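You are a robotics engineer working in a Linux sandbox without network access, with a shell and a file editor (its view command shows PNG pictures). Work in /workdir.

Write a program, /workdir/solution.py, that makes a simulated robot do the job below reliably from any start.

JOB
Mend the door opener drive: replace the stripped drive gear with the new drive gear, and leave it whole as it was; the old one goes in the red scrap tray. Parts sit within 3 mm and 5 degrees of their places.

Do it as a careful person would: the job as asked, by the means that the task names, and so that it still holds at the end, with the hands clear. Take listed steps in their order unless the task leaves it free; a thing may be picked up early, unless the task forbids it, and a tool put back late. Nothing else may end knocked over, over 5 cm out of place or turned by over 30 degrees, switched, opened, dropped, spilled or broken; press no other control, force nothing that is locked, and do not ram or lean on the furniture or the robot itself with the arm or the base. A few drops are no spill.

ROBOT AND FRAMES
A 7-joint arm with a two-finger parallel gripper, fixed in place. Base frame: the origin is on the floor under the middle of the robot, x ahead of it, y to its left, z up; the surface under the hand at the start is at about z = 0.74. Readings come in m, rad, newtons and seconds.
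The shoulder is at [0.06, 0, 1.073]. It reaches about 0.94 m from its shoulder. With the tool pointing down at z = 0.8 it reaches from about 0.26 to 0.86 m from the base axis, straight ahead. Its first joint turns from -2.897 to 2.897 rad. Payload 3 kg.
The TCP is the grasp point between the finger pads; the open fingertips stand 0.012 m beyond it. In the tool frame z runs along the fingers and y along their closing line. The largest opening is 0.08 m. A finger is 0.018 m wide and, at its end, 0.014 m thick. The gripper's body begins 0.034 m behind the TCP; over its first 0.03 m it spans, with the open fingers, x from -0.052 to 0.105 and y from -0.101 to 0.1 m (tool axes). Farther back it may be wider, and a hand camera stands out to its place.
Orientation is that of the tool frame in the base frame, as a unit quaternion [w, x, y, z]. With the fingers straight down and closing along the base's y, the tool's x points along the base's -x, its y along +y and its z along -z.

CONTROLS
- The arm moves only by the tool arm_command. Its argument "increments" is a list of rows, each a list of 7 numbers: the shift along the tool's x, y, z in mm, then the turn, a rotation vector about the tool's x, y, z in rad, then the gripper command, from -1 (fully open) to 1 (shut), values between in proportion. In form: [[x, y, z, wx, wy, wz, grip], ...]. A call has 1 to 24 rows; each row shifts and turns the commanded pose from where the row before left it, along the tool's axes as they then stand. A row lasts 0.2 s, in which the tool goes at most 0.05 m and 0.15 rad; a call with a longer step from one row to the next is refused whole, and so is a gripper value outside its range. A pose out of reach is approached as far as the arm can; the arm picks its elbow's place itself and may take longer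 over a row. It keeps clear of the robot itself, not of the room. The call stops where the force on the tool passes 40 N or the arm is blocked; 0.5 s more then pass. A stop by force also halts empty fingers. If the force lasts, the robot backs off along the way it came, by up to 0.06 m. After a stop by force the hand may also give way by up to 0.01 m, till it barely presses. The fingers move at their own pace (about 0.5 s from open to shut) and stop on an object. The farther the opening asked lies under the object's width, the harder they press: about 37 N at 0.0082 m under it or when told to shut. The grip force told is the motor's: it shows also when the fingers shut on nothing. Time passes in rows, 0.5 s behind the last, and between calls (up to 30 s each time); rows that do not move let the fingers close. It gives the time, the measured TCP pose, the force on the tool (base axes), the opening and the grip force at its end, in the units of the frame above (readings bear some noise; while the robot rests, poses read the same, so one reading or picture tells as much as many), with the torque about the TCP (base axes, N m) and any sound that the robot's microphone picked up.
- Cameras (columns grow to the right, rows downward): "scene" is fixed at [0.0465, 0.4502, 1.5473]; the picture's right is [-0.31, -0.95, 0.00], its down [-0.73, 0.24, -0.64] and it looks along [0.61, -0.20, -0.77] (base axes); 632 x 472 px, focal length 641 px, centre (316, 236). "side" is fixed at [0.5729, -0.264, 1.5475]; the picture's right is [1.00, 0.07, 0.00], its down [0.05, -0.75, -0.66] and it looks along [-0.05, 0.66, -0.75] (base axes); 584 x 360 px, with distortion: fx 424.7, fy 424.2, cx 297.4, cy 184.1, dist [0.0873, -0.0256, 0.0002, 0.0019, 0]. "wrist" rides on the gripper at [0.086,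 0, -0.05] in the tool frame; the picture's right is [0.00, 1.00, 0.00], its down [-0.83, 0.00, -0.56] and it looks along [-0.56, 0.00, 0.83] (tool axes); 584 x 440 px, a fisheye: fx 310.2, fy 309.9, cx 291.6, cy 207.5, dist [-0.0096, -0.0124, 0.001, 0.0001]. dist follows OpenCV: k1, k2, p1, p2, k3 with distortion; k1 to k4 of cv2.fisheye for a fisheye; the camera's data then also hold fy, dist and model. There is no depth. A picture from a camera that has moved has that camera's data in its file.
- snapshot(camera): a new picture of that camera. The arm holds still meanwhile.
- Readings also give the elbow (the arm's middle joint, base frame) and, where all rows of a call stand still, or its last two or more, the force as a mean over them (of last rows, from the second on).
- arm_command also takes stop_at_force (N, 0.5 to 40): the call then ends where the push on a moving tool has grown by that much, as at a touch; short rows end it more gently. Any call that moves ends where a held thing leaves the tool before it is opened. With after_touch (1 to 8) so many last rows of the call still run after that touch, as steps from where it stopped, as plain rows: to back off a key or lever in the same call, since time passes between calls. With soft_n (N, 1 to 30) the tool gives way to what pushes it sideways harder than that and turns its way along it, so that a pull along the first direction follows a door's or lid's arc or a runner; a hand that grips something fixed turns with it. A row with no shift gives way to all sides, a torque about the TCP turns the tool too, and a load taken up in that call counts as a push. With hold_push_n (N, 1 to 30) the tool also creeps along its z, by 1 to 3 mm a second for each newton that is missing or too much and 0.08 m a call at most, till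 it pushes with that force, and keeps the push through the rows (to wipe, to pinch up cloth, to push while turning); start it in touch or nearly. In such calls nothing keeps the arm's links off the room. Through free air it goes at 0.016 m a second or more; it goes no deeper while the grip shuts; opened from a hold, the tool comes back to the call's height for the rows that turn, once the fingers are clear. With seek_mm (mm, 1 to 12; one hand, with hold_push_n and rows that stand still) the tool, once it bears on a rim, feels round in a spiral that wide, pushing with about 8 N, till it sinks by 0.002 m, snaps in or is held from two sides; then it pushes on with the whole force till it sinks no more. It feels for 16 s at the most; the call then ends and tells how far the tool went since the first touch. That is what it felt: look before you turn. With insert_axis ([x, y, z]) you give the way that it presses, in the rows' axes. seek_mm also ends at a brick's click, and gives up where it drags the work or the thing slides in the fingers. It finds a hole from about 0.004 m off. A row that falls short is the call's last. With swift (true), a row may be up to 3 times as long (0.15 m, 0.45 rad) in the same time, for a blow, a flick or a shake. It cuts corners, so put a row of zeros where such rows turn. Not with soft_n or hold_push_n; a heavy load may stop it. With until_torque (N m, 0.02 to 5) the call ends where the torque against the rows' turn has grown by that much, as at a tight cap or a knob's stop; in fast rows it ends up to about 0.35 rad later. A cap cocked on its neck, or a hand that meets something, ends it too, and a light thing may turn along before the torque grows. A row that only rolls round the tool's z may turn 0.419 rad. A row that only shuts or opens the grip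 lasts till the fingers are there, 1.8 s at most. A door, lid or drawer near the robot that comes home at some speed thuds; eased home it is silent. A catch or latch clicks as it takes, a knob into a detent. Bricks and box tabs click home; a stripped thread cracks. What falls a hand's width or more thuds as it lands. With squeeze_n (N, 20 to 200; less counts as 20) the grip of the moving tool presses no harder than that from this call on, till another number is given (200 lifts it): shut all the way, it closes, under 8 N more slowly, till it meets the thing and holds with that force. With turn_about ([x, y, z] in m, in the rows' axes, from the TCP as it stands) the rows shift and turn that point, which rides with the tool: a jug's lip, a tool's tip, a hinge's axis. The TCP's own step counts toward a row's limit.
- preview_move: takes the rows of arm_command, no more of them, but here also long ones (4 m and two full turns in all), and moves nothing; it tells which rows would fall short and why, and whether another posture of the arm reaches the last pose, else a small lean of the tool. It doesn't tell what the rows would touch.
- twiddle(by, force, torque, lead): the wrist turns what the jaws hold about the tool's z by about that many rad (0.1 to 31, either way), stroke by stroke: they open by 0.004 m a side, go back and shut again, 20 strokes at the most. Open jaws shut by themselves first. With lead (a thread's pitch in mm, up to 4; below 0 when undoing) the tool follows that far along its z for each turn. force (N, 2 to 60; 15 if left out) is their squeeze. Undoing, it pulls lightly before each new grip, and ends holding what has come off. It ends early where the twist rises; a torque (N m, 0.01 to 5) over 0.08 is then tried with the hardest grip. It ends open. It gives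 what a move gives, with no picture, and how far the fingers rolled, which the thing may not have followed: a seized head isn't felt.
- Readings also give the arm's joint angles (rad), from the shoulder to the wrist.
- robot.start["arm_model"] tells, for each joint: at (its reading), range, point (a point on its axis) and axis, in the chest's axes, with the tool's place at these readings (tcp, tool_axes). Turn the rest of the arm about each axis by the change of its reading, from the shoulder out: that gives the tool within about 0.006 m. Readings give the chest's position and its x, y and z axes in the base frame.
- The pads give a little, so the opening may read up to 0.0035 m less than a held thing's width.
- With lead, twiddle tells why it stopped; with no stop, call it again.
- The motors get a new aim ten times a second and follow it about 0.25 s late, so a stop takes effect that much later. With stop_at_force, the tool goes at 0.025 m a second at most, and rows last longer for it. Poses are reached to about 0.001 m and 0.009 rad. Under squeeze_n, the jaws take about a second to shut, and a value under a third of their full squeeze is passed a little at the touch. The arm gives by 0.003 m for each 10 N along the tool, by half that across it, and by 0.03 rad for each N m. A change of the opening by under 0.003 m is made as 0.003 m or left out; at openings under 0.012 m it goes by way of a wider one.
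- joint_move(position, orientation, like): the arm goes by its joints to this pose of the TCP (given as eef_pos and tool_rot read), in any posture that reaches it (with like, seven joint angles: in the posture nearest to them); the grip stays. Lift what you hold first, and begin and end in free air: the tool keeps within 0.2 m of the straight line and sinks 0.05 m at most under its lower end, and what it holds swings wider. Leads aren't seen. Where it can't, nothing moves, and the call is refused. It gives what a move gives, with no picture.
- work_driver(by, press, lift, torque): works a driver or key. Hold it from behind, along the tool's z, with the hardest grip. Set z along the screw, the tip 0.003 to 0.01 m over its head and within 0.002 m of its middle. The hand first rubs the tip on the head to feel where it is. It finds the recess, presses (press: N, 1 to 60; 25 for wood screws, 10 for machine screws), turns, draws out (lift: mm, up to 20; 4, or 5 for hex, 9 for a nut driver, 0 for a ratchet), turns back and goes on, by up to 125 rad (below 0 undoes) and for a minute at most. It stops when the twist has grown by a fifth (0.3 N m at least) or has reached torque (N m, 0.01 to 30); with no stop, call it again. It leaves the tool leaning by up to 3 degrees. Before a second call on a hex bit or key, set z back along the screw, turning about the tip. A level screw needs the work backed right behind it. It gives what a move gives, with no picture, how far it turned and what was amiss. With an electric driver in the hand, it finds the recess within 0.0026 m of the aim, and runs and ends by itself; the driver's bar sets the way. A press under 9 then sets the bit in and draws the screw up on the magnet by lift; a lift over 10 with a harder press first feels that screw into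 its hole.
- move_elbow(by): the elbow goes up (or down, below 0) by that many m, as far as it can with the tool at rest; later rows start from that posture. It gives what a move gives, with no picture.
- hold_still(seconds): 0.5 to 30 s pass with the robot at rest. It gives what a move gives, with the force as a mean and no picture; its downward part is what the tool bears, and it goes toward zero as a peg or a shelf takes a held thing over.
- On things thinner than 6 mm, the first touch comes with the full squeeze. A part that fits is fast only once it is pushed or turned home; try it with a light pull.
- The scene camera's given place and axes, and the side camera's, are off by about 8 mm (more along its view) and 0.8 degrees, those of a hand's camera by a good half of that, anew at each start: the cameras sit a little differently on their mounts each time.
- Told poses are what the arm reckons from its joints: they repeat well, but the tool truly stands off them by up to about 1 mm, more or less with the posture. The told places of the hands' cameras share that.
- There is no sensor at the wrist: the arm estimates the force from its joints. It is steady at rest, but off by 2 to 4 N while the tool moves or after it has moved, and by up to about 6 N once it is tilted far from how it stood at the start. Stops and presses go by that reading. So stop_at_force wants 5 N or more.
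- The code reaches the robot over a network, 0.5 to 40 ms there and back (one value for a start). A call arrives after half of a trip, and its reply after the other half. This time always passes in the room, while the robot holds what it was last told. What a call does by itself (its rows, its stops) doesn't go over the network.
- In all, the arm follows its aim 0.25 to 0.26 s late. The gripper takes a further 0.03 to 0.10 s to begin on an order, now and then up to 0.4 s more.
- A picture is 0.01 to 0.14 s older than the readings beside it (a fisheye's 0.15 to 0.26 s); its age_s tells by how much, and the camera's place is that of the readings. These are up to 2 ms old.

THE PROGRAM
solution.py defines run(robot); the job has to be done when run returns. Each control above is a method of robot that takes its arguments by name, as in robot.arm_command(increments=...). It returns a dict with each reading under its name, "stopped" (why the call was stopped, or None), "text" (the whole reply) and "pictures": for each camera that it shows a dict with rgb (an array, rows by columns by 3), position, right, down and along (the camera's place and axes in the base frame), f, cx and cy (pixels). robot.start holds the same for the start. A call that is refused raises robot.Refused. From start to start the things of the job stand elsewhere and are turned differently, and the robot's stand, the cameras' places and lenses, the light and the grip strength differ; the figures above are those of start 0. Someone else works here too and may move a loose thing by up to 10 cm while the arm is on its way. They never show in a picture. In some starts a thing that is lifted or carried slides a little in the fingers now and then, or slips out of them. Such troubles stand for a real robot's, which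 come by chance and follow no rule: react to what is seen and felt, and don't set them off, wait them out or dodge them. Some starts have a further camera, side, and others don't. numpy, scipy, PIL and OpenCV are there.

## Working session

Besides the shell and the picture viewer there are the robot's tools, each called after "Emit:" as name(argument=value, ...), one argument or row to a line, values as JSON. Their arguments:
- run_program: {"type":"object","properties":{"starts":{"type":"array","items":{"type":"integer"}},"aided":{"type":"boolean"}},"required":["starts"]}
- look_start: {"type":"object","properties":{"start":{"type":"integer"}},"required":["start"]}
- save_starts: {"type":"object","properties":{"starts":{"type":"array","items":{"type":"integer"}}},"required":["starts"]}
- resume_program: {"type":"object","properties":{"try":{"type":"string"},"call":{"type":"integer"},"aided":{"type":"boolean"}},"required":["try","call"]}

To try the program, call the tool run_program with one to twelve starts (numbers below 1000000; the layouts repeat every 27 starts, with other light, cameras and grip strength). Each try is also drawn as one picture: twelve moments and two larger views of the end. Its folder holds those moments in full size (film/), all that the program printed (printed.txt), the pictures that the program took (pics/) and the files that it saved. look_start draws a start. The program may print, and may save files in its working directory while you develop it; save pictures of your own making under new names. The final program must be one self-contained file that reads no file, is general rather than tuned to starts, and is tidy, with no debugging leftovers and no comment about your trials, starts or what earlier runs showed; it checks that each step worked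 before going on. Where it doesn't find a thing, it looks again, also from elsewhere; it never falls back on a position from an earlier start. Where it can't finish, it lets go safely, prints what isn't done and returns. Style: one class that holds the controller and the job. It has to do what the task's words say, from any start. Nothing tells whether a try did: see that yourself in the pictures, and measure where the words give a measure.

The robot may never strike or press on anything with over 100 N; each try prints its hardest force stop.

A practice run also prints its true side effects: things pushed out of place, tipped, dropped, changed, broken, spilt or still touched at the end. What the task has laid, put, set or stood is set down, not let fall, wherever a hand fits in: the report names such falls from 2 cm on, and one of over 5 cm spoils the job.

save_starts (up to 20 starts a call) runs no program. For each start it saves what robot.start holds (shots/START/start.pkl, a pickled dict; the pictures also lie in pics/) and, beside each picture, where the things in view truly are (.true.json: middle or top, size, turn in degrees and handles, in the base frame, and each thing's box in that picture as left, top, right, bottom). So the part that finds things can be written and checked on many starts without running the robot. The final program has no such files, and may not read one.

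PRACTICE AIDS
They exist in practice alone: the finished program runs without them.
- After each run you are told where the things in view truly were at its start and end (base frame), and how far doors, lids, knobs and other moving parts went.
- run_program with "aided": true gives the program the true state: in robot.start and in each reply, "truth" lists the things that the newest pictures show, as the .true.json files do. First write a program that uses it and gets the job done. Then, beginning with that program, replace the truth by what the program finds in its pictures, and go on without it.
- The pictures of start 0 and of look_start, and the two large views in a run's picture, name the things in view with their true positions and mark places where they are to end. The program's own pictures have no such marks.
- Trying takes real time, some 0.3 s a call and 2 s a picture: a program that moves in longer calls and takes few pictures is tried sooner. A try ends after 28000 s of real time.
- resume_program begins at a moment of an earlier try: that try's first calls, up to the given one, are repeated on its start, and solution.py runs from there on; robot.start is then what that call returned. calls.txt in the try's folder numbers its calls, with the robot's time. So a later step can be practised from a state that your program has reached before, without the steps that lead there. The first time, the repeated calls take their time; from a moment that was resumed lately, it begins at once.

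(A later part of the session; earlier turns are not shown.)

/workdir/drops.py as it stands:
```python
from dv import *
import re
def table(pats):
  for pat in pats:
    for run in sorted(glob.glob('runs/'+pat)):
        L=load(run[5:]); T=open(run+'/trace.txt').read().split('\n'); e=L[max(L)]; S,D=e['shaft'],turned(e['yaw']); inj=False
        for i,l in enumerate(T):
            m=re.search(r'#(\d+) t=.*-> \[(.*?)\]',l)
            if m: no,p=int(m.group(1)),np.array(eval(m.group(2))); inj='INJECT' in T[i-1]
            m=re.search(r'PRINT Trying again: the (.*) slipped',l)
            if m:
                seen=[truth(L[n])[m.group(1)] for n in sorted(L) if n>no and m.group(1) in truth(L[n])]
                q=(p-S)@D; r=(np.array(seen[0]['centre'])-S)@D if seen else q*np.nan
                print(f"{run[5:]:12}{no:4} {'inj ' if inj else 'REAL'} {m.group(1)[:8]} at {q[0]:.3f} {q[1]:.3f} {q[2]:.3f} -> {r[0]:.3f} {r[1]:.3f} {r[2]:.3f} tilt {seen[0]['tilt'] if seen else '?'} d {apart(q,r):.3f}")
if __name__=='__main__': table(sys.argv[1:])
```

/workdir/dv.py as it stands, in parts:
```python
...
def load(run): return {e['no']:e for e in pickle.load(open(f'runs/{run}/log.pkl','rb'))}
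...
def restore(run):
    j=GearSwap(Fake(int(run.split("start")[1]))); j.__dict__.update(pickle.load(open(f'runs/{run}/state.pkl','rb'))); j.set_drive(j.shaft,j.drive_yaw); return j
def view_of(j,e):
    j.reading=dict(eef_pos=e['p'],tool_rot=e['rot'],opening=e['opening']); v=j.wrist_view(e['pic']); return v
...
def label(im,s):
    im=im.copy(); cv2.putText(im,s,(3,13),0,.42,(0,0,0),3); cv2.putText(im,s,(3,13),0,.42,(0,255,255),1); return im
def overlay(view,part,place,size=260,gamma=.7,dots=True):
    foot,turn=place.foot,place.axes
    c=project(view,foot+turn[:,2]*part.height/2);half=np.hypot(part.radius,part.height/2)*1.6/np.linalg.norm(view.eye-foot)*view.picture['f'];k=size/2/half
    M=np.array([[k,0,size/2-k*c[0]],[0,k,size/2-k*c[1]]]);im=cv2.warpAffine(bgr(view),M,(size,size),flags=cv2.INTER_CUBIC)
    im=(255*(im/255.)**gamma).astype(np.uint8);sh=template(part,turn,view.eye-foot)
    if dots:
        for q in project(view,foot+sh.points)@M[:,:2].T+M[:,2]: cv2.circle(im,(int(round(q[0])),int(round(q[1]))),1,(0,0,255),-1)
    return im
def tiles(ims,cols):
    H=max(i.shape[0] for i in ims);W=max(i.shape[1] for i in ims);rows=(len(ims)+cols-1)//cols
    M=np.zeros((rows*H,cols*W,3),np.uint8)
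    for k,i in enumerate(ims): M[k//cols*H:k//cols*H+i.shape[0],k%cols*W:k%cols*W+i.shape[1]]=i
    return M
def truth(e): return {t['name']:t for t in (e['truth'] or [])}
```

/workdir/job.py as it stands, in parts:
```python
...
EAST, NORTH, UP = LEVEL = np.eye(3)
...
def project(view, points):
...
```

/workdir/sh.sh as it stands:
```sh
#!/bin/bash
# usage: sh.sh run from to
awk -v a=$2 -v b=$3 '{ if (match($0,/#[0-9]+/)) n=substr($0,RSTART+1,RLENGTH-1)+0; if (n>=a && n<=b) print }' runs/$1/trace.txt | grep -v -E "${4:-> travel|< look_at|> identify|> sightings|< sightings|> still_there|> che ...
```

Emit:
run_program(
  starts=[43,44,46,55,56,57,58,59],
  aided=true,
)

```text
start 43: the program ran to its end; ended at 480 s after 241 calls; force stops 0; side effects: none; picture: runs/028_start43/film.png
truly, at the start (base frame, m): new drive gear middle [0.442, 0.615, 0.756], turned -156.0 degrees; limit gear middle [0.566, 0.467, 0.849], turned -45.0 degrees; retainer cap middle [0.566, 0.467, 0.869], turned -45.0 degrees; stripped drive gear middle [0.566, 0.467, 0.806], turned -135.0 degrees; red scrap tray top [0.754, 0.205, 0.744], turned -45.0 degrees
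truly, at the end (base frame, m): new drive gear middle [0.566, 0.467, 0.806], turned -134.0 degrees; shaft collar middle [0.566, 0.467, 0.831], turned -167.0 degrees; limit gear middle [0.565, 0.467, 0.849], turned -45.0 degrees; retainer cap middle [0.566, 0.467, 0.869], turned -45.0 degrees; stripped drive gear middle [0.752, 0.203, 0.76], turned -135.0 degrees; red scrap tray top [0.754, 0.205, 0.744], turned -45.0 degrees; scrap tray middle [0.754, 0.205, 0.754], turned -45.0 degrees
The drive is mended and the stripped gear is in the scrap tr

start 44: the program ran to its end; ended at 693 s after 372 calls; force stops 0; side effects: none; picture: runs/028_start44/film.png
truly, at the start (base frame, m): new drive gear middle [0.295, 0.553, 0.756], turned -148.0 degrees; shaft collar middle [0.46, 0.431, 0.831], turned -45.0 degrees; limit gear middle [0.46, 0.431, 0.849], turned -45.0 degrees; retainer cap middle [0.46, 0.431, 0.869], turned -45.0 degrees; stripped drive gear middle [0.46, 0.431, 0.806], turned -135.0 degrees; red scrap tray top [0.598, 0.199, 0.744], turned -68.0 degrees; scrap tray middle [0.598, 0.199, 0.754], turned -68.0 degrees
truly, at the end (base frame, m): new drive gear middle [0.295, 0.553, 0.756], turned -148.0 degrees; shaft collar middle [0.444, 0.477, 0.763], turned 79.0 degrees; limit gear middle [0.429, 0.671, 0.75], turned -148.0 degrees; retainer cap middle [0.383, 0.603, 0.748], turned -45.0 degrees; stripped drive gear middle [0.597, 0.201, 0.76], turned 101.0 degrees; red scrap tray top [0.598, 0.199, 0.744], turned -68.0 degrees
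Stopped: the shaft collar cannot be brought to its place. No

start 46: the program ran to its end; ended at 316 s after 142 calls; force stops 0; side effects: og collar on the floor; picture: runs/028_start46/film.png
truly, at the start (base frame, m): new drive gear middle [0.324, 0.652, 0.756], turned -144.0 degrees; shaft collar middle [0.566, 0.467, 0.831], turned -45.0 degrees; limit gear middle [0.566, 0.467, 0.849], turned -45.0 degrees; retainer cap middle [0.566, 0.467, 0.869], turned -45.0 degrees; stripped drive gear middle [0.566, 0.467, 0.806], turned -135.0 degrees; red scrap tray top [0.725, 0.206, 0.744], turned -7.0 degrees; scrap tray middle [0.725, 0.206, 0.754], turned -7.0 degrees
truly, at the end (base frame, m): new drive gear middle [0.324, 0.652, 0.756], turned -144.0 degrees; limit gear middle [0.389, 0.613, 0.75], turned 39.0 degrees; retainer cap middle [0.454, 0.606, 0.748], turned -45.0 degrees; stripped drive gear middle [0.566, 0.467, 0.806], turned -136.0 degrees; red scrap tray top [0.725, 0.206, 0.744], turned -7.0 degrees; scrap tray middle [0.725, 0.206, 0.754], turned -7.0 degrees
Stopped: the shaft collar is lost. Not done: take off the sh

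start 55: the program ran to its end; ended at 633 s after 280 calls; force stops 0; side effects: none; picture: runs/028_start55/film.png
truly, at the start (base frame, m): new drive gear middle [0.425, 0.734, 0.756], turned -157.0 degrees; shaft collar middle [0.53, 0.502, 0.831], turned -45.0 degrees; limit gear middle [0.53, 0.502, 0.849], turned -45.0 degrees; retainer cap middle [0.53, 0.502, 0.869], turned -45.0 degrees; stripped drive gear middle [0.53, 0.502, 0.806], turned -135.0 degrees; red scrap tray top [0.731, 0.228, 0.744], turned -23.0 degrees
truly, at the end (base frame, m): new drive gear middle [-0.782, 0.908, 0.016], turned 148.0 degrees; shaft collar middle [0.363, 0.673, 0.748], turned -49.0 degrees; limit gear middle [0.397, 0.572, 0.75], turned -45.0 degrees; retainer cap middle [0.42, 0.639, 0.748], turned -46.0 degrees; stripped drive gear middle [0.73, 0.227, 0.76], turned -131.0 degrees; red scrap tray top [0.731, 0.228, 0.744], turned -23.0 degrees; leaflet middle [0.774, 0.637, 0.873], turned -44.0 degrees
Stopped: the new drive gear is lost. Not done: fit the new d

start 56: the program ran to its end; ended at 555 s after 222 calls; force stops 0; side effects: none; picture: runs/028_start56/film.png
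truly, at the start (base frame, m): new drive gear middle [0.393, 0.642, 0.756], turned 93.0 degrees; shaft collar middle [0.495, 0.396, 0.831], turned -45.0 degrees; limit gear middle [0.495, 0.396, 0.849], turned -45.0 degrees; retainer cap middle [0.495, 0.396, 0.869], turned -45.0 degrees; stripped drive gear middle [0.495, 0.396, 0.806], turned -135.0 degrees; red scrap tray top [0.684, 0.145, 0.744], turned -51.0 degrees
truly, at the end (base frame, m): new drive gear middle [0.393, 0.642, 0.756], turned 93.0 degrees; shaft collar middle [0.417, 0.568, 0.748], turned -45.0 degrees; limit gear middle [0.362, 0.466, 0.75], turned -45.0 degrees; retainer cap middle [0.384, 0.535, 0.748], turned -45.0 degrees; stripped drive gear middle [0.59, 0.127, 0.772], turned 178.0 degrees; red scrap tray top [0.684, 0.145, 0.744], turned -51.0 degrees; gear grease can middle [0.403, 0.969, 0.77], turned -37.0 degrees
Stopped: the stripped drive gear is lost. Not done: scrap th

start 57: the program ran to its end; ended at 754 s after 312 calls; force stops 0; side effects: none; picture: runs/028_start57/film.png
truly, at the start (base frame, m): new drive gear middle [0.493, 0.526, 0.756], turned 101.0 degrees; limit gear middle [0.672, 0.431, 0.849], turned -45.0 degrees; retainer cap middle [0.672, 0.431, 0.869], turned -45.0 degrees; stripped drive gear middle [0.672, 0.431, 0.806], turned -135.0 degrees; red scrap tray top [0.798, 0.185, 0.744], turned -42.0 degrees
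truly, at the end (base frame, m): new drive gear middle [0.591, 0.481, 0.764], turned -127.0 degrees; limit gear middle [0.492, 0.637, 0.75], turned -45.0 degrees; retainer cap middle [0.561, 0.569, 0.748], turned -45.0 degrees; stripped drive gear middle [0.797, 0.185, 0.76], turned -14.0 degrees; red scrap tray top [0.798, 0.185, 0.744], turned -42.0 degrees; scrap tray middle [0.798, 0.185, 0.754], turned -42.0 degrees
Stopped: the new drive gear is lost. Not done: fit the new d

start 58: the program ran to its end; ended at 1071 s after 563 calls; force stops 0; side effects: none; picture: runs/028_start58/film.png
truly, at the start (base frame, m): new drive gear middle [0.388, 0.424, 0.756], turned -67.0 degrees; limit gear middle [0.495, 0.467, 0.849], turned -45.0 degrees; retainer cap middle [0.495, 0.467, 0.869], turned -45.0 degrees; stripped drive gear middle [0.495, 0.467, 0.806], turned -135.0 degrees; red scrap tray top [0.635, 0.2, 0.744], turned -35.0 degrees
truly, at the end (base frame, m): new drive gear middle [0.362, 0.537, 0.756], turned -159.0 degrees; shaft collar middle [0.463, 0.639, 0.748], turned -45.0 degrees; limit gear middle [0.395, 0.617, 0.75], turned -45.0 degrees; retainer cap middle [0.468, 0.481, 0.765], turned -152.0 degrees; stripped drive gear middle [0.634, 0.198, 0.76], turned -122.0 degrees; red scrap tray top [0.635, 0.2, 0.744], turned -35.0 degrees; leaflet middle [0.753, 0.565, 0.873], turned -38.0 degrees
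Stopped: the retainer cap cannot be brought to its place. No

start 59: the program ran to its end; ended at 587 s after 294 calls; force stops 1, the hardest at 40 N; side effects: none; picture: runs/028_start59/film.png
truly, at the start (base frame, m): new drive gear middle [0.304, 0.499, 0.756], turned -146.0 degrees; shaft collar middle [0.46, 0.361, 0.831], turned -45.0 degrees; limit gear middle [0.46, 0.361, 0.849], turned -45.0 degrees; retainer cap middle [0.46, 0.361, 0.869], turned -45.0 degrees; stripped drive gear middle [0.46, 0.361, 0.806], turned -135.0 degrees; red scrap tray top [0.617, 0.104, 0.744], turned -73.0 degrees
truly, at the end (base frame, m): new drive gear middle [0.46, 0.361, 0.806], turned -135.0 degrees; shaft collar middle [0.46, 0.361, 0.831], turned -45.0 degrees; limit gear middle [0.459, 0.361, 0.849], turned -45.0 degrees; retainer cap middle [0.46, 0.361, 0.869], turned -45.0 degrees; stripped drive gear middle [0.615, 0.104, 0.76], turned -135.0 degrees; red scrap tray top [0.617, 0.104, 0.744], turned -73.0 degrees; scrap tray middle [0.617, 0.104, 0.754], turned -73.0 degrees
The drive is mended and the stripped gear is in the scrap tr
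```

```bash
cd /workdir && python tr.py '028*' | cut -c1-700; python drops.py '028*'
```

```text
028_start43  0.62) 
  remove:shaft@56 DROP [63: collar slipped] find DROP [79: collar slipped] find insp+@86(0.494 0.521 L0 740 0.98) 
  scrap:stripped@92 DROP [100: old slipped] find insp+@107(0.644 0.232 L0 740 0.47) 
  mount:new@133 restage 
  mount:shaft@167 restage 
  check_scrap:stripped@236 [240: DONE] cpu 45
028_start44  0.73) 
  remove:retainer@32 DROP 
  remove:limit@46 DROP [53: limit slipped] find insp+@60(0.394 0.447 L0 752 0.46) 
  remove:shaft@64 DROP [74: collar slipped] find insp+@81(0.453 0.476 L90 752 0.74) 
  set_aside:limit@103 restage 
  set_aside:shaft@116 stand_up make_room [129: hand did not fit round the collar.] stand_up make_room [137: hand did not fit round the collar.] find insp+@144(0.437 0.479 L90 752 0.76) stand_up make_room [150: hand did not fit round the collar.] find insp+@157(0.437 0.479 L90 752 0.77) stand_up make_room [163: hand did not fit round the collar.] find insp+@170(0.437 0.479 L90 752 0.75) stand_up make_room [176: hand did not fit round the collar.] find insp+@183(0.437 0.479 L90 752 0.74) stand_up make_room [189: hand did not fit round the collar.] find insp+@196(0.437 0.479 L90 752 0.76) stand_up make_room [202: hand did not fit round the collar.] find insp+@209(0.437 0.479 L90 752 0.75) stand
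028_start46  0.73) 
  remove:shaft@59 DROP [66: collar slipped] find insp-x8 [141: Stopped: the collar is lost. Not done: take off the sh] cpu 49
028_start55  0.64) 
  remove:shaft@58 DROP [65: collar slipped] find 
  mount:new@105 restage DROP [116: new slipped] find insp+@123(0.368 0.744 L0 740 0.69) restage DROP [154: new slipped] find insp-x19 [279: Stopped: the new is lost. Not done: fit the new d] cpu 101
028_start56  0.69) 
  scrap:stripped@72 DROP [80: old slipped] find insp-x24 [221: Stopped: the old is lost. Not done: scrap th] cpu 100
028_start57  0.60) 
  scrap:stripped@74 DROP [81: old slipped] find insp-@88(0.719 0.124 L90 740 0.09) insp-@92(0.489 0.629 L180 740 0.10) insp-@98(0.721 0.125 L90 740 0.12) insp+@102(0.560 0.503 L90 740 0.39) [119: hand does not fit over the scrap tray.] DROP [120: old slipped] find insp+@127(0.322 0.720 L0 740 0.44) 
  mount:new@155 restage DROP [179: new slipped] find insp-x23 [311: Stopped: the new is lost. Not done: fit the new d] cpu 127
028_start58  0.69) 
  remove:retainer@31 DROP [40: cap slipped] find LOOSE insp+@47(0.458 0.482 L77 755 0.50) 
  remove:shaft@62 DROP 
  scrap:stripped@75 DROP [85: old slipped] find insp+@92(0.440 0.365 L0 740 0.56) [104: old is not where it was.] find insp+@111(0.479 0.312 L0 740 0.58) 
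  set_aside:retainer@136 stand_up make_room [150: hand did not fit round the cap.] stand_up make_room [172: hand did not fit round the cap.] stand_up make_room [193: hand did not fit round the cap.] stand_up make_room [216: hand did not fit round the cap.] stand_up make_room [239: hand did not fit round the cap.] stand_up make_room [260: hand did not fit round the cap.] stand_up make_room [281: hand did not fit round the cap.] stand_up make_room [303: hand did not fit round the cap.] stand_up make_room [326: hand did not fit round the cap.] stand_up make_room [347: hand did not fit round the cap.] stand_up make_room [369: hand did not fit round the cap.] stand_up make_room [391: hand did not
028_start59  0.70) 
  remove:shaft@57 [64: fingers did not close on the collar.] find DROP [80: collar slipped] find 
  scrap:stripped@101 DROP [109: old slipped] find insp+@116(0.596 0.108 L0 744 0.69) [133: old slipped] find insp+@140(0.597 0.108 L0 744 0.69) 
  mount:new@165 DROP [174: new slipped] find LOOSE insp+@181(0.383 0.429 L11 741 0.57) stand_up insp+@204(0.314 0.488 L0 740 0.70) restage 
  check_scrap:stripped@289 [293: DONE] cpu 56
028_start43   63 inj  shaft co at -0.011 -0.004 0.905 -> -0.001 -0.001 0.831 tilt 0 d 0.011
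028_start43   79 inj  shaft co at -0.131 -0.043 0.822 -> -0.089 -0.014 0.748 tilt 180 d 0.051
028_start43  100 inj  stripped at 0.230 -0.097 0.838 -> 0.221 -0.110 0.756 tilt 0 d 0.016
028_start44   53 inj  limit ge at -0.076 -0.012 0.855 -> -0.057 -0.034 0.762 tilt 0 d 0.030
028_start44   74 inj  shaft co at -0.064 -0.023 0.855 -> -0.043 0.022 0.763 tilt 90 d 0.049
028_start46   66 inj  shaft co at -0.023 -0.008 0.905 -> 0.778 0.526 0.011 tilt 90 d 0.963
028_start55   65 inj  shaft co at -0.000 -0.000 0.882 -> -0.001 -0.001 0.831 tilt 0 d 0.001
028_start55  116 inj  new driv at -0.305 0.040 0.811 -> -0.286 0.054 0.756 tilt 0 d 0.024
028_start55  154 inj  new driv at -0.004 -0.001 0.924 -> -1.214 -0.646 0.016 tilt 0 d 1.371
028_start56   80 inj  stripped at 0.249 -0.082 0.836 -> 0.257 -0.122 0.772 tilt 34 d 0.041
028_start57   81 inj  stripped at 0.018 -0.055 0.906 -> -0.130 -0.045 0.771 tilt 90 d 0.148
028_start57  120 inj  stripped at -0.330 0.010 0.815 -> -0.451 -0.044 0.756 tilt 0 d 0.133
028_start57  179 inj  new driv at -0.065 -0.023 0.874 -> -0.092 -0.022 0.764 tilt 15 d 0.028
028_start58   40 inj  retainer at -0.035 -0.012 0.900 -> -0.030 -0.009 0.765 tilt 111 d 0.007
028_start58   85 inj  stripped at 0.037 -0.100 0.876 -> 0.032 -0.110 0.756 tilt 0 d 0.011
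028_start59   80 inj  shaft co at 0.000 -0.000 0.877 -> -0.001 -0.000 0.831 tilt 0 d 0.001
028_start59  109 inj  stripped at 0.289 -0.070 0.838 -> 0.275 -0.081 0.760 tilt 0 d 0.018
028_start59  133 REAL stripped at 0.278 -0.081 0.818 -> 0.276 -0.082 0.760 tilt 0 d 0.002
028_start59  174 inj  new driv at -0.050 -0.017 0.922 -> -0.106 -0.007 0.763 tilt 11 d 0.057
```

```bash
cd /workdir && cat > o37.py <<'EOF'
from dv import *
import re
ims=[]
for run,name,after in (('028_start56','stripped drive gear',80),('028_start57','new drive gear',179),('028_start58','retainer cap',40),('028_start44','shaft collar',74)):
    j=restore(run); j.held=None; L=load(run); part=[p for p in j.parts if p.name==name][0]; k=0
    for n in sorted(L):
        e=L[n]; t=truth(e).get(name)
        if n<after or not t or e['tag'].endswith('on_shaft'): continue
        v=view_of(j,e); c=np.array(t['centre']); px=project(v,c); d=np.linalg.norm(c-v.eye)
        if k==0 or (d<.22 and abs(px[0]-290)<120 and abs(px[1]-200)<100 and k<4):
            k+=1; p=Record(foot=c-UP*part.height/2,axes=LEVEL); im=overlay(v,j.old,Record(foot=c-UP*.0165,axes=LEVEL),240,dots=False)
            ims.append(label(im,f"{run[4:]} {n} {e['tag'].split('/')[-2]}"))
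    ims+=[np.zeros((240,240,3),np.uint8)]*(4-k)
cv2.imwrite('v/a.png',tiles(ims,8))
EOF
python o37.py; W=150 ./sh.sh 028_start56 80 92 '> travel|> identify|snap$|< look_at|> look_at|^ *#|> sightings|> loosen' | tail -22;  W=150 ./sh.sh 028_start57 180 191 '> travel|> identify|snap$|< look_at|> look_at|^ *#|> sightings|> loosen' | tail -22
```

```text
! travel: RuntimeError('the stripped drive gear slipped out of the fingers')
! scrap: RuntimeError('the stripped drive gear slipped out of the fingers')
PRINT Trying again: the stripped drive gear slipped out of the fingers.
> take_stock(True)
> find(stripped drive gear)
< identify = P([0.5859 0.121  0.7735] lean 136 brg 52 sup 0.740 sc 0.30)
< identify = P([0.4166 0.549  0.7735] lean 136 brg -20 sup 0.740 sc 0.26)
< identify = P([0.3653 0.4565 0.74  ] lean 0 brg 0 sup 0.740 sc 0.31)
< identify = P([0.5901 0.4627 0.7735] lean 136 brg -122 sup 0.740 sc 0.25)
< identify = P([0.495  0.4179 0.7855] lean 136 brg -83 sup 0.752 sc 0.15)
< sightings = (P([0.5859 0.121  0.7735] lean 136 brg 52 sup 0.740 sc 0.30), P([0.4166 0.549  0.7735] lean 136 brg -20 sup 0.740 sc 0.26), P([0.3653 0.
> inspect(stripped drive gear, P([0.3653 0.4565 0.74  ] lean 0 brg 0 sup 0.740 sc 0.31))
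< identify = P([0.3587 0.4587 0.7735] lean 136 brg 20 sup 0.740 sc 0.11)
< loosen = P([0.3619 0.4645 0.7629] lean 152 brg -1 sup 0.740 sc 0.13) [1.0s]
< inspect = False [2.6s]
> inspect(stripped drive gear, P([0.5859 0.121  0.7735] lean 136 brg 52 sup 0.740 sc 0.30))
< identify = P([0.5854 0.1225 0.7735] lean 136 brg 43 sup 0.740 sc 0.33)
< loosen = P([0.5832 0.1208 0.787 ] lean 168 brg 59 sup 0.752 sc 0.38) [1.0s]
< inspect = False [2.5s]
< identify = P([0.5918 0.4819 0.74  ] lean 0 brg 0 sup 0.740 sc 0.32)
< identify = P([1.1724 0.1577 0.7715] lean 90 brg -38 sup 0.740 sc 0.12)
< identify = P([0.9649 0.2683 0.7735] lean 136 brg 45 sup 0.740 sc 0.05)
< identify = P([1.0489 0.2318 0.773 ] lean 180 brg 0 sup 0.740 sc 0.03)
< identify = P([0.6629 0.3852 0.7855] lean 136 brg -90 sup 0.752 sc 0.23)
< sightings = (P([0.5918 0.4819 0.74  ] lean 0 brg 0 sup 0.740 sc 0.32), P([0.6629 0.3852 0.7855] lean 136 brg -90 sup 0.752 sc 0.23))
> inspect(new drive gear, P([0.5918 0.4819 0.74  ] lean 0 brg 0 sup 0.740 sc 0.32))
< identify = P([0.5833 0.483  0.7735] lean 136 brg -31 sup 0.740 sc 0.25)
< loosen = P([0.5863 0.4812 0.7785] lean 148 brg -44 sup 0.743 sc 0.27) [1.0s]
< inspect = False [2.4s]
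> inspect(new drive gear, P([0.6629 0.3852 0.7855] lean 136 brg -90 sup 0.752 sc 0.23))
< identify = P([0.674  0.3642 0.7735] lean 136 brg 68 sup 0.740 sc 0.20) [1.3s]
< loosen = P([0.6611 0.3608 0.7743] lean 101 brg 48 sup 0.741 sc 0.25) [1.1s]
< inspect = False [3.2s]
```

View /workdir/v/a.png

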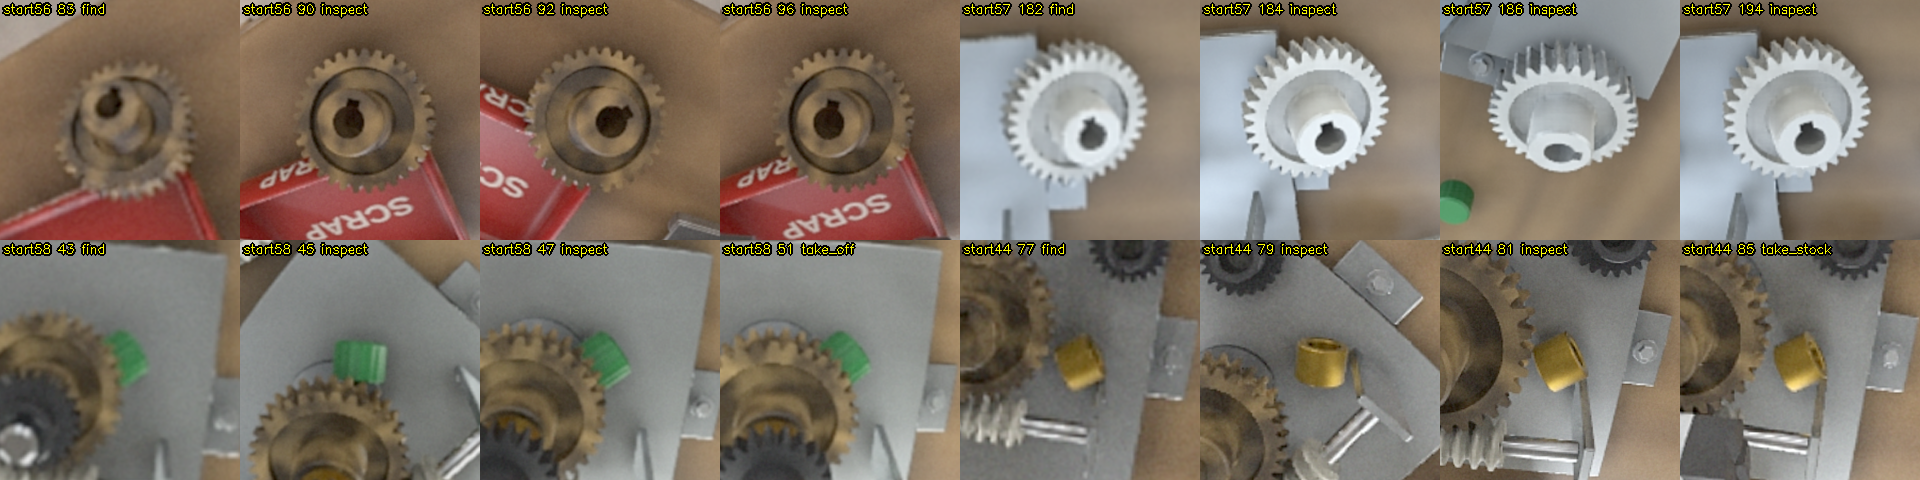

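```bash
cd /workdir; wc -l job.py; sed -n 1,420p job.py
```

```text
1275 job.py
"""Replaces the stripped drive gear of a door opener drive.

The cap, the limit gear and the collar come off the shaft and are stood on the table. The stripped gear goes
into the scrap tray, the new gear goes onto the shaft's key, and the other parts go back in their order.

Lengths are in metres and angles in degrees. A tool pose is (point, yaw, tilt): the hand camera is on the side
opposite to yaw, and tilt leans the wrist towards yaw. A part's place is its foot (the middle of its lower face)
and its axes. The drive's frame has its origin under the shaft, x towards the motor and y towards the worm.
"""
from types import SimpleNamespace as Record

import cv2
import numpy as np
from scipy.ndimage import maximum_filter1d
from scipy.optimize import least_squares
from scipy.spatial.transform import Rotation

EAST, NORTH, UP = LEVEL = np.eye(3)
FLAT = EAST + NORTH

TABLE, TRAY_FLOOR, PLATE, TRAY_RIM, SHAFT_TOP, ABOVE_ALL = 0.74, 0.744, 0.752, 0.768, 0.8705, 1.02
TRAY_HALF = np.array([0.065, 0.06])
PLATE_SPANS = (-0.075, 0.175), (-0.06, 0.1)
DRIVE_BLOCKS = (  # x span, y span, top: tabs, plate, capacitor, pedestal, bracket, worm, its shaft, motor, shaft
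    ((-0.092, 0.192), (-0.004, 0.036), 0.746), (*PLATE_SPANS, PLATE), ((0.083, 0.18), (-0.05, 0.0), 0.79),
    ((-0.014, 0.014), (-0.014, 0.014), 0.815), ((-0.057, -0.051), (0.027, 0.055), 0.812),
    ((-0.025, 0.025), (0.029, 0.053), 0.811), ((-0.055, 0.07), (0.035, 0.045), 0.804),
    ((0.068, 0.165), (-0.005, 0.088), 0.848), ((-0.006, 0.006), (-0.006, 0.006), SHAFT_TOP))
LEAFLET_WIDTH, LEAFLET_DEPTH, LEAFLET_SLOPE, CAN_TOP = 0.42, 0.193, 1.77, 0.802
MAP_SPANS, CELL = ((-0.8, 0.8), (-0.35, 0.6)), 0.002
LOOKOUTS = (0.03, -0.02), (0.32, -0.02), (-0.28, -0.04), (-0.26, 0.2), (0.34, 0.2), (-0.55, 0.05), (0.58, 0.05)

CAMERA = np.array([0.086, 0, -0.05])
HAND_BLOCKS = (  # x, y and z spans in the tool's frame: palm, body, connector, camera, wrist
    ((-0.022, 0.022, 0.01), (-0.102, 0.102, 0.01), (-0.06, -0.034, 0.03)),
    ((-0.033, 0.033, 0.01), (-0.102, 0.102, 0.01), (-0.125, -0.07, 0.02)),
    ((-0.053, -0.03, 0.01), (-0.03, 0.03, 0.01), (-0.1, -0.046, 0.015)),
    ((0.07, 0.104, 0.01), (-0.018, 0.018, 0.01), (-0.075, -0.052, 0.012)),
    ((0.068, 0.078, 0.01), (-0.018, 0.018, 0.01), (-0.036, -0.036, 0.01)),
    ((-0.055, 0.055, 0.02), (-0.055, 0.055, 0.02), (-0.22, -0.13, 0.03)),
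    ((-0.08, 0.08, 0.04), (-0.08, 0.08, 0.04), (-0.36, -0.26, 0.05)))
TILTS = 0, 20, -20, 40, -30, 50
GEAR_TILT, GEAR_YAW = 40, 180  # the lean at which the palm clears the shaft while a drive gear is on its seat
KEY_YAW = -90
HOVER = 0.05
THINNEST = 0.014  # every part is thicker than this, the bare shaft is thinner
ATTEMPTS = 20


def make_part(name, colour, seat, grip, leans, rings, circles):
    """A turned part: rings (inner and outer radius, bottom, top) and sharp circles (radius, height) in mm."""
    rings, circles = np.array(rings) / 1000, np.array(circles) / 1000
    return Record(name=name, colour=colour, seat=seat, grip=grip, leans=leans, rings=rings, circles=circles,
                  hub=rings[0, 1], radius=rings[:, 1].max(), height=rings[:, 3].max(), place=None, seen=None,
                  mounted=True, fell=False)


def make_parts():
    gear = (0.79, 0.0297, (90, 136, 180), [(6.3, 14, 0, 33), (14, 24, 0, 10), (24, 31.5, 0, 16)],
            [(6.4, 33), (14, 32.8), (24, 16.2), (14, 10.2), (6.4, 0)])
    return (
        make_part('retainer cap', 'green', 0.861, 0.014, (90, 180), [(6.3, 11.5, 0, 15.7), (0, 10.3, 10, 17)],
                  [(10.1, 17), (11.5, 15.7), (11.5, 0.3), (6.3, 0)]),
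        make_part('limit gear', 'black', 0.839, 0.0215, (90, 118, 180), [(6.5, 10, 0, 20), (10, 16.5, 0, 8)],
                  [(6.8, 20), (10, 20), (10, 8), (6.8, 0)]),
        make_part('shaft collar', 'yellow', 0.823, 0.017, (90,), [(6.5, 10.5, 0, 16)],
                  [(6.7, 16), (10.5, 15.9), (6.7, 0), (10.5, 0.1)]),
        make_part('stripped drive gear', 'brown', *gear),
        make_part('new drive gear', 'white', *gear))


# ---------------------------------------------------------------------------------------------------- geometry

def heading(yaw):
    return np.stack([np.cos(np.radians(yaw)), np.sin(np.radians(yaw)), 0 * np.asarray(yaw)], -1)


def bearing(vector):
    return np.degrees(np.arctan2(vector[1], vector[0]))


def wrap(angle, low=-180):
    return (angle - low) % 360 + low


def unit(vectors):
    return vectors / (np.linalg.norm(vectors, axis=-1, keepdims=True) + 1e-12)


def apart(one, other):
    return np.linalg.norm((one - other)[..., :2], axis=-1)


def turned(yaw, lean=0):
    return Rotation.from_euler('ZY', [yaw, lean], degrees=True).as_matrix()


def attitude(yaw, tilt):
    return turned(yaw, tilt) * [-1, 1, -1]


def lean_of(axes):
    return np.degrees(np.arccos(np.clip(axes[2, 2], -1, 1)))


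def mesh(*spans):
    """An array of points that fill a box; a span is (low, high, spacing)."""
    lines = [np.linspace(low, high, int(np.ceil((high - low) / step - 1e-6)) + 1) for low, high, step in spans]
    return np.stack(np.meshgrid(*lines, indexing='ij'), -1)


def lattice(*spans):
    return mesh(*spans).reshape(-1, len(spans))


def ramp(values, low, high):
    return np.clip((values - low) / (high - low), 0, 1)


def disc(radius):
    return cv2.getStructuringElement(cv2.MORPH_ELLIPSE, (2 * round(radius) + 1,) * 2)


def depth_in(chart):
    """How far each cell of a chart lies inside its true cells."""
    return cv2.distanceTransform(chart.astype(np.uint8), cv2.DIST_L2, 5) * CELL


def rim_points(part):
    """Points round the outer corners of a part, in its own frame."""
    ring = heading(np.arange(0, 360, 15))
    return np.vstack([ring * outer + UP * z for _, outer, *ends in part.rings for z in ends])


def corners_of(part, place):
    return place.foot + rim_points(part) @ place.axes.T


def middle_of(part, place):
    return place.foot + place.axes[:, 2] * part.height / 2


def resting(part, axes, spot, support):
    """The place of a part with these axes that rests on a support with its middle over a spot."""
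    foot = (spot - axes[:, 2] * part.height / 2) * FLAT + UP * (support - (rim_points(part) @ axes[2]).min())
    return Record(foot=foot, axes=axes, support=support)


def hand_points(gap):
    """Points that fill the hand, in the tool's frame."""
    finger = np.vstack([lattice((-0.009, 0.009, 0.005), (0, 0.014, 0.005), (-0.008, 0.012, 0.01)),
                        lattice((-0.011, 0.011, 0.006), (0, 0.028, 0.005), (-0.034, -0.014, 0.01))]) + NORTH * gap / 2
    return np.vstack([finger, finger * [1, -1, 1], *(lattice(*block) for block in HAND_BLOCKS)])


def tip_drop(tilt):
    """How far the lowest corner of a fingertip is under the TCP."""
    return 0.012 * np.cos(np.radians(tilt)) + 0.009 * abs(np.sin(np.radians(tilt)))


def grip_of(part, place, yaw, tilt):
    """The TCP's point and the width between the pads for a grip: an upright part is taken by its hub."""
    if lean_of(place.axes) < 20:
        rise = tip_drop(tilt) - tip_drop(0) + min(part.radius * np.radians(lean_of(place.axes)), 0.005)
        point = place.foot + place.axes[:, 2] * (part.grip + rise)
        return point + heading(yaw) * tilt / 10000, 2 * part.hub
    closing = heading(yaw + 90)
    extent = corners_of(part, place) @ closing
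    point = place.foot + place.axes[:, 2] * part.rings[part.rings[:, 1].argmax(), 2:].mean()
    point += closing * ((extent.min() + extent.max()) / 2 - point @ closing)
    point[2] = max(point[2] + 0.003, place.support + tip_drop(tilt) + 0.002)
    return point, np.ptp(extent)


# ------------------------------------------------------------------------------------------------------ vision

def white_balance(picture):
    """The gains that undo a camera's colour cast, from a wide view: its cooler parts are the room's warm greys."""
    pixels = picture['rgb'].reshape(-1, 3)
    logs = np.log(pixels[(pixels.min(1) > 40) & (pixels.max(1) < 250)] + 4.0)
    cool = np.argsort(logs[:, 0] - logs[:, 2])[len(logs) // 10:len(logs) * 4 // 10]
    return np.exp([0.04, 0, -0.07] - np.median(logs[cool] - logs[cool, 1:2], 0)).astype(np.float32)


def make_view(picture, gains, fix):
    """A picture with its camera's pose, its edge strengths and its maps of colours."""
    view = Record(picture=picture)
    aim_view(view, fix)
    root = cv2.GaussianBlur(np.sqrt((picture['rgb'] + np.float32(4)) * gains + 2), (0, 0), 0.8)
    gx, gy = (cv2.Scharr(root, -1, *order, scale=1 / 32) for order in ((1, 0), (0, 1)))
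    view.tensor = np.dstack([(gx * gx).sum(2), (gx * gy).sum(2), (gy * gy).sum(2)])
    logs = np.log(root ** 2 - 2)
    red, yellow, light = logs[..., 0] - logs[..., 1], logs[..., 1] - logs[..., 2], logs.mean(2)
    wood = ramp(red + yellow, 0.3, 0.42) * ramp(red, 0.05, 0.12) * ramp(red, 0.6, 0.45)
    grey = ramp(abs(red) + abs(yellow), 0.42, 0.28)
    light -= np.average(light, weights=wood + 0.001)
    busy = cv2.GaussianBlur(np.sqrt(view.tensor[..., 0] + view.tensor[..., 2]) / root.mean(2), (0, 0), 2)
    busy /= np.median(busy[wood >= wood.mean()])
    view.colours = dict(
        wood=wood, grey=grey, bare=np.maximum(wood, ramp(cv2.dilate(busy, disc(8)), 6, 4)),
        yellow=ramp(yellow, 0.55, 0.75) * ramp(red, -0.2, -0.08),
        brown=ramp(yellow, 0.15, 0.28) * ramp(red, 0, 0.06) * ramp(red, 0.6, 0.45) * ramp(busy, 1.4, 2.8),
        red=ramp(red, 0.55, 0.8) * ramp(yellow, 0.5, 0.3), green=ramp(red, -0.1, -0.3) * ramp(yellow, 0.05, 0.2),
        black=grey * ramp(light, 0.1, -0.5), white=grey * ramp(light, -0.6, 0.2))
    view.light, view.clear = light, np.ones_like(light)
    return view


def aim_view(view, fix):
    """Sets a view's pose from the told one and a correction (shift, turn) of the camera's mount."""
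    told = view.picture
    axes = Rotation.from_matrix(np.array([told['right'], told['down'], told['along']]).T).as_matrix()
    view.eye = np.array(told['position']) + axes @ fix[:3]
    view.axes = axes @ Rotation.from_rotvec(fix[3:]).as_matrix()


def project(view, points):
    told = view.picture
    local = (points - view.eye) @ view.axes
    if told.get('model') == 'fisheye':
        spread = np.hypot(local[..., 0], local[..., 1]) + 1e-12
        angle = np.arctan2(spread, local[..., 2])
        scale = angle * np.polyval([*told['dist'][::-1], 1], angle ** 2) / spread
    else:
        scale = 1 / np.maximum(local[..., 2], 0.01)
    return local[..., :2] * scale[..., None] * [told['f'], told.get('fy', told['f'])] + [told['cx'], told['cy']]


def sample(image, pixels):
    """The values of an image at a two-dimensional array of pixels."""
    return cv2.remap(image, pixels.astype(np.float32), None, cv2.INTER_LINEAR)


def colour_at(view, colour, points):
    """How much of a colour shows at a two-dimensional array of points; nothing where the hand hides them."""
    return sample(view.colours[colour] * view.clear, project(view, points))


def edges_at(view, points, steps):
    """How clearly edges run along the steps at sets of points, from -1 to 1."""
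    centre = points[len(points) // 2]
    tx, ty = unit(project(view, centre + steps / 2) - project(view, centre - steps / 2)).T
    xx, xy, yy = np.moveaxis(sample(view.tensor, project(view, points)), -1, 0)
    along = np.sqrt(abs(xx * tx * tx + 2 * xy * tx * ty + yy * ty * ty))
    across = np.sqrt(abs(xx + yy - along ** 2))
    return (across - along) / (across + along + 0.5)


def blobs(view, colour, grid, radius):
    """The points of a grid where a patch of the colour and radius stands out, the clearest first."""
    values = colour_at(view, colour, grid)
    size = radius / np.linalg.norm(grid[1, 0] - grid[0, 0])
    contrast = cv2.GaussianBlur(values, (0, 0), 0.6 * size) - cv2.GaussianBlur(values, (0, 0), 1.6 * size)
    peaks = (contrast == cv2.dilate(contrast, disc(size))) & (contrast > 0.12)
    return grid[peaks][np.argsort(-contrast[peaks])]


def solid(part, points):
    radial, axial = np.hypot(points[..., 0], points[..., 1]), points[..., 2]
    return np.any([(radial >= a) & (radial < b) & (axial > c) & (axial < d) for a, b, c, d in part.rings], 0)


def template(part, axes, eye):
    """What an eye sees of a part, both taken from the part's foot: edges, points on it and points beside it."""
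    eye = eye @ axes
    ring = heading(bearing(eye) + np.arange(5, 360, 10))
    points = [ring * radius + UP * z for radius, z in part.circles]
    steps = [np.cross(UP, ring) * radius * np.radians(10) for radius, _ in part.circles]
    top = part.rings[0, 3]
    for side in (-1, 1):
        flank = heading(bearing(eye) + side * np.degrees(np.arccos(part.hub / max(part.hub, np.hypot(*eye[:2])))))
        points.append(flank * part.hub + UP * np.linspace(0, top, 12)[1:-1, None])
        steps.append(np.tile(UP * top / 11, (10, 1)))
    points, steps = np.vstack(points), np.vstack(steps)
    sight = unit(eye - points)
    across = np.cross(sight, steps)
    rays = points[:, None] + sight[:, None] * np.arange(0.001, 2.5 * part.radius, 0.001)[:, None]
    seen = ~np.all([solid(part, rays + unit(across)[:, None] * side).any(1) for side in (-0.0003, 0.0003)], 0)

    middle, reach = UP * part.height / 2, 1.3 * np.hypot(part.radius, part.height / 2)
    sideways = unit(np.cross(eye - middle, [0.01, 0.02, 1]))
    screen = middle + mesh(*[(-reach, reach, reach / 10)] * 2) @ [sideways, np.cross(unit(eye - middle), sideways)]
    rays = screen[:, :, None] + unit(eye - screen)[:, :, None] * np.linspace(-reach, reach, 40)[:, None]
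    hit = solid(part, rays).any(2)
    beside = cv2.dilate(hit.astype(np.uint8), np.ones((5, 5))) > hit
    return Record(points=points[seen] @ axes.T, steps=steps[seen] @ axes.T, on=screen[hit] @ axes.T,
                  beside=screen[beside] @ axes.T, weights=np.linalg.norm(across[seen], axis=1) / (10 * part.radius))


def fit(views, part, place, spans, step=0.001, finest=0.0001):
    """The place, within the spans (vectors) round a guess, at which a part matches the views best. Its score tells
    how well it does, and its tint how much of the part's colour shows there."""
    foot, ways, halves = place.foot, unit(np.array(spans)), np.linalg.norm(spans, axis=1)
    shapes = [template(part, place.axes, view.eye - foot) for view in views]
    while True:
        feet = (foot + lattice(*[(-half, half, step) for half in halves]) @ ways)[:, None]
        scores, tints = np.zeros((2, len(feet)))
        for view, shape in zip(views, shapes):
            on, beside = (sample(view.colours[part.colour], project(view, feet + spots)).mean(1)
                          for spots in (shape.on, shape.beside))
            scores += (edges_at(view, feet + shape.points, shape.steps) - 0.15) @ shape.weights + (on - beside) / 2
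            tints += on
        foot = feet[scores.argmax(), 0]
        if step <= finest:
            return Record(foot=foot, axes=place.axes, support=place.support, score=scores.max() / len(views),
                          tint=tints[scores.argmax()] / len(views))
        step /= 2.5
        halves = np.full(len(ways), 3 * step)


def best_of(places):
    return max(places, key=lambda place: place.score)


def identify(views, part, spot, supports, turn_step):
    """The way of resting near a spot in which a part matches the views best."""
    def attempt(axes, middle, support, span):
        return fit(views, part, resting(part, axes, middle, support), LEVEL[:2] * span, span / 6, 0.0005)

    ways = [turned(yaw, lean) for lean in (0, *part.leans) for yaw in range(0, 360, turn_step if lean % 180 else 360)]
    place = best_of(attempt(axes, spot, support, 0.012) for axes in ways for support in supports)
    if 1 < lean_of(place.axes) < 179:
        place = best_of(attempt(turned(yaw) @ place.axes, middle_of(part, place), place.support, 0.003)
                        for yaw in np.linspace(-0.6, 0.6, 9) * turn_step)
    return place


def loosen(views, part, place):
    """The place nearby, at any height and lean, that matches the views best: a part may rest on an edge."""
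    def attempt(axes, span):
        guess = Record(foot=middle_of(part, place) - axes[:, 2] * part.height / 2, axes=axes, support=TABLE)
        return fit(views, part, guess, LEVEL * span, span / 3, 0.0005)

    place = attempt(place.axes, 0.006)
    for step in (20, 12, 8, 5, 3):
        turns = Rotation.from_rotvec(heading(np.arange(0, 360, 60)) * np.radians(step)).as_matrix()
        place = best_of([place, *(attempt(place.axes @ turn, 0.003) for turn in turns)])
    place.support = max(corners_of(part, place)[:, 2].min(), TABLE)
    return place


def bore_first(views, cap, place):
    """The cap's place, turned end for end unless its foot is the end that shows a dark bore."""
    rings = np.multiply.outer([0.003, 0.009], heading(np.arange(0, 360, 20))) @ place.axes.T
    axis, doubt = place.axes[:, 2], 0
    for view in views:
        for side, end in ((-1, place.foot), (1, place.foot + axis * cap.height)):
            middle, rim = np.median(sample(view.light, project(view, end + rings)), 1)
            doubt += side * max(side * axis @ unit(view.eye - end) - 0.2, 0) * (rim - middle - 0.2)
    if doubt > 0:
        place.foot, place.axes = place.foot + axis * cap.height, turned(bearing(-axis), 180 - lean_of(place.axes))
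    return place


def keyway_yaw(view, gear):
    """The direction of the keyway of an upright drive gear."""
    side = lattice((0.007, 0.009, 0.0004), (0.0025, 0.0025, 1))
    end = lattice((0.0095, 0.0095, 1), (-0.002, 0.002, 0.0007))
    edges = np.vstack([side, side * [1, -1], end]) @ LEVEL[:2]
    steps = np.vstack([np.tile(EAST, (2 * len(side), 1)), np.tile(NORTH, (len(end), 1))]) * 0.0005
    top = fit([view], gear, gear.place, LEVEL[:2] * 0.002).foot + UP * gear.height
    return max(np.arange(360.0), key=lambda yaw: edges_at(
        view, (top + edges @ turned(yaw).T)[None], steps @ turned(yaw).T).sum())


def plate_yaw(view, shaft):
    """The direction of the drive's x, from its grey plate on the wooden table, and how well that shows."""
    def placed(points, yaws):
        return np.array([shaft * FLAT + UP * PLATE + points @ turned(yaw).T[:2] for yaw in yaws])

    (left, right), (front, back) = PLATE_SPANS
    plate = lattice((left + 0.005, right - 0.005, 0.01), (front + 0.005, back - 0.005, 0.01))
    table = np.vstack([lattice((left - 0.03, right + 0.03, 0.01), (front - 0.03, front - 0.008, 0.01)),
                       lattice((left - 0.04, left - 0.02, 0.01), (front, back, 0.01))])
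    yaws = np.arange(0, 360, 2)
    scores = (colour_at(view, 'grey', placed(plate, yaws)).mean(1)
              * colour_at(view, 'wood', placed(table, yaws)).mean(1))
    yaws = yaws[scores.argmax()] + np.arange(-8, 8.1, 0.2)
    along, across = np.arange(left, right, 0.004), np.arange(front, back, 0.004)
    sharpness = 0
    for points, way in ((np.c_[along, 0 * along + front], 0), (np.c_[0 * across + left, across], 90)):
        step = heading(yaws.mean() + way) * 0.001
        sharpness += np.max([edges_at(view, placed(points, yaws) + np.cross(UP, step) * shift, step[None]).sum(1)
                             for shift in np.arange(-4, 4.1, 0.5)], 0)
    return yaws[sharpness.argmax()], scores.max()


def leaflet_in(views, near, near_yaw):
    """The place of the leaflet that leans behind the drive: the middle of its lower edge, and its axes."""
    def border(points, way, inward):
        return np.max([edges_at(view, points, way[None] * 0.001).clip(0) * colour_at(view, 'grey', points + inward)
                       * (0.3 + colour_at(view, 'wood', points - inward)) for view in views], 0)

    lines = []
    for yaw in near_yaw + np.arange(-35, 35, 0.75):
        along, back, _ = turned(yaw).T
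        points = near + mesh((-0.15, 0.15, CELL), (-0.45, 0.45, LEAFLET_WIDTH / 28)) @ [back, along]
        cover = cv2.blur(border(points, along, back * 0.008), (29, 1), borderType=cv2.BORDER_CONSTANT)
        lines.append(Record(middle=points.reshape(-1, 3)[cover.argmax()], axes=turned(yaw), score=cover.max()))
    leaflet = best_of(lines)
    along, back, _ = leaflet.axes.T
    rise, half = unit(back + UP * LEAFLET_SLOPE), along * LEAFLET_WIDTH / 2
    middles = leaflet.middle + along * np.arange(-0.16, 0.16, 0.001)[:, None, None]
    scores = 2 * border(middles + np.linspace(-half, half, 43), along, back * 0.008).mean(1)
    for side in (-1, 1):
        flanks = border(middles + side * half + np.linspace(0, rise * 0.15, 16), rise, -side * along * 0.008)
        scores += maximum_filter1d(flanks.mean(1), 7)
    leaflet.middle = middles[scores.argmax(), 0]
    return leaflet


def tray_in(view, grid):
    """The likeliest place of the red tray within a grid of points at the height of its rim."""
    reddest = grid.reshape(-1, 3)[cv2.GaussianBlur(colour_at(view, 'red', grid), (0, 0), 8).argmax()]
    offsets = mesh(*[(-0.13, 0.13, CELL)] * 2) @ LEVEL[:2]
    trays = []
    for yaw in range(0, 180, 4):
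        points = reddest + offsets @ turned(yaw).T
        cover = cv2.blur(colour_at(view, 'red', points) - colour_at(view, 'wood', points) / 2,
                         tuple(round(2 * half / CELL) for half in TRAY_HALF[::-1]))
```

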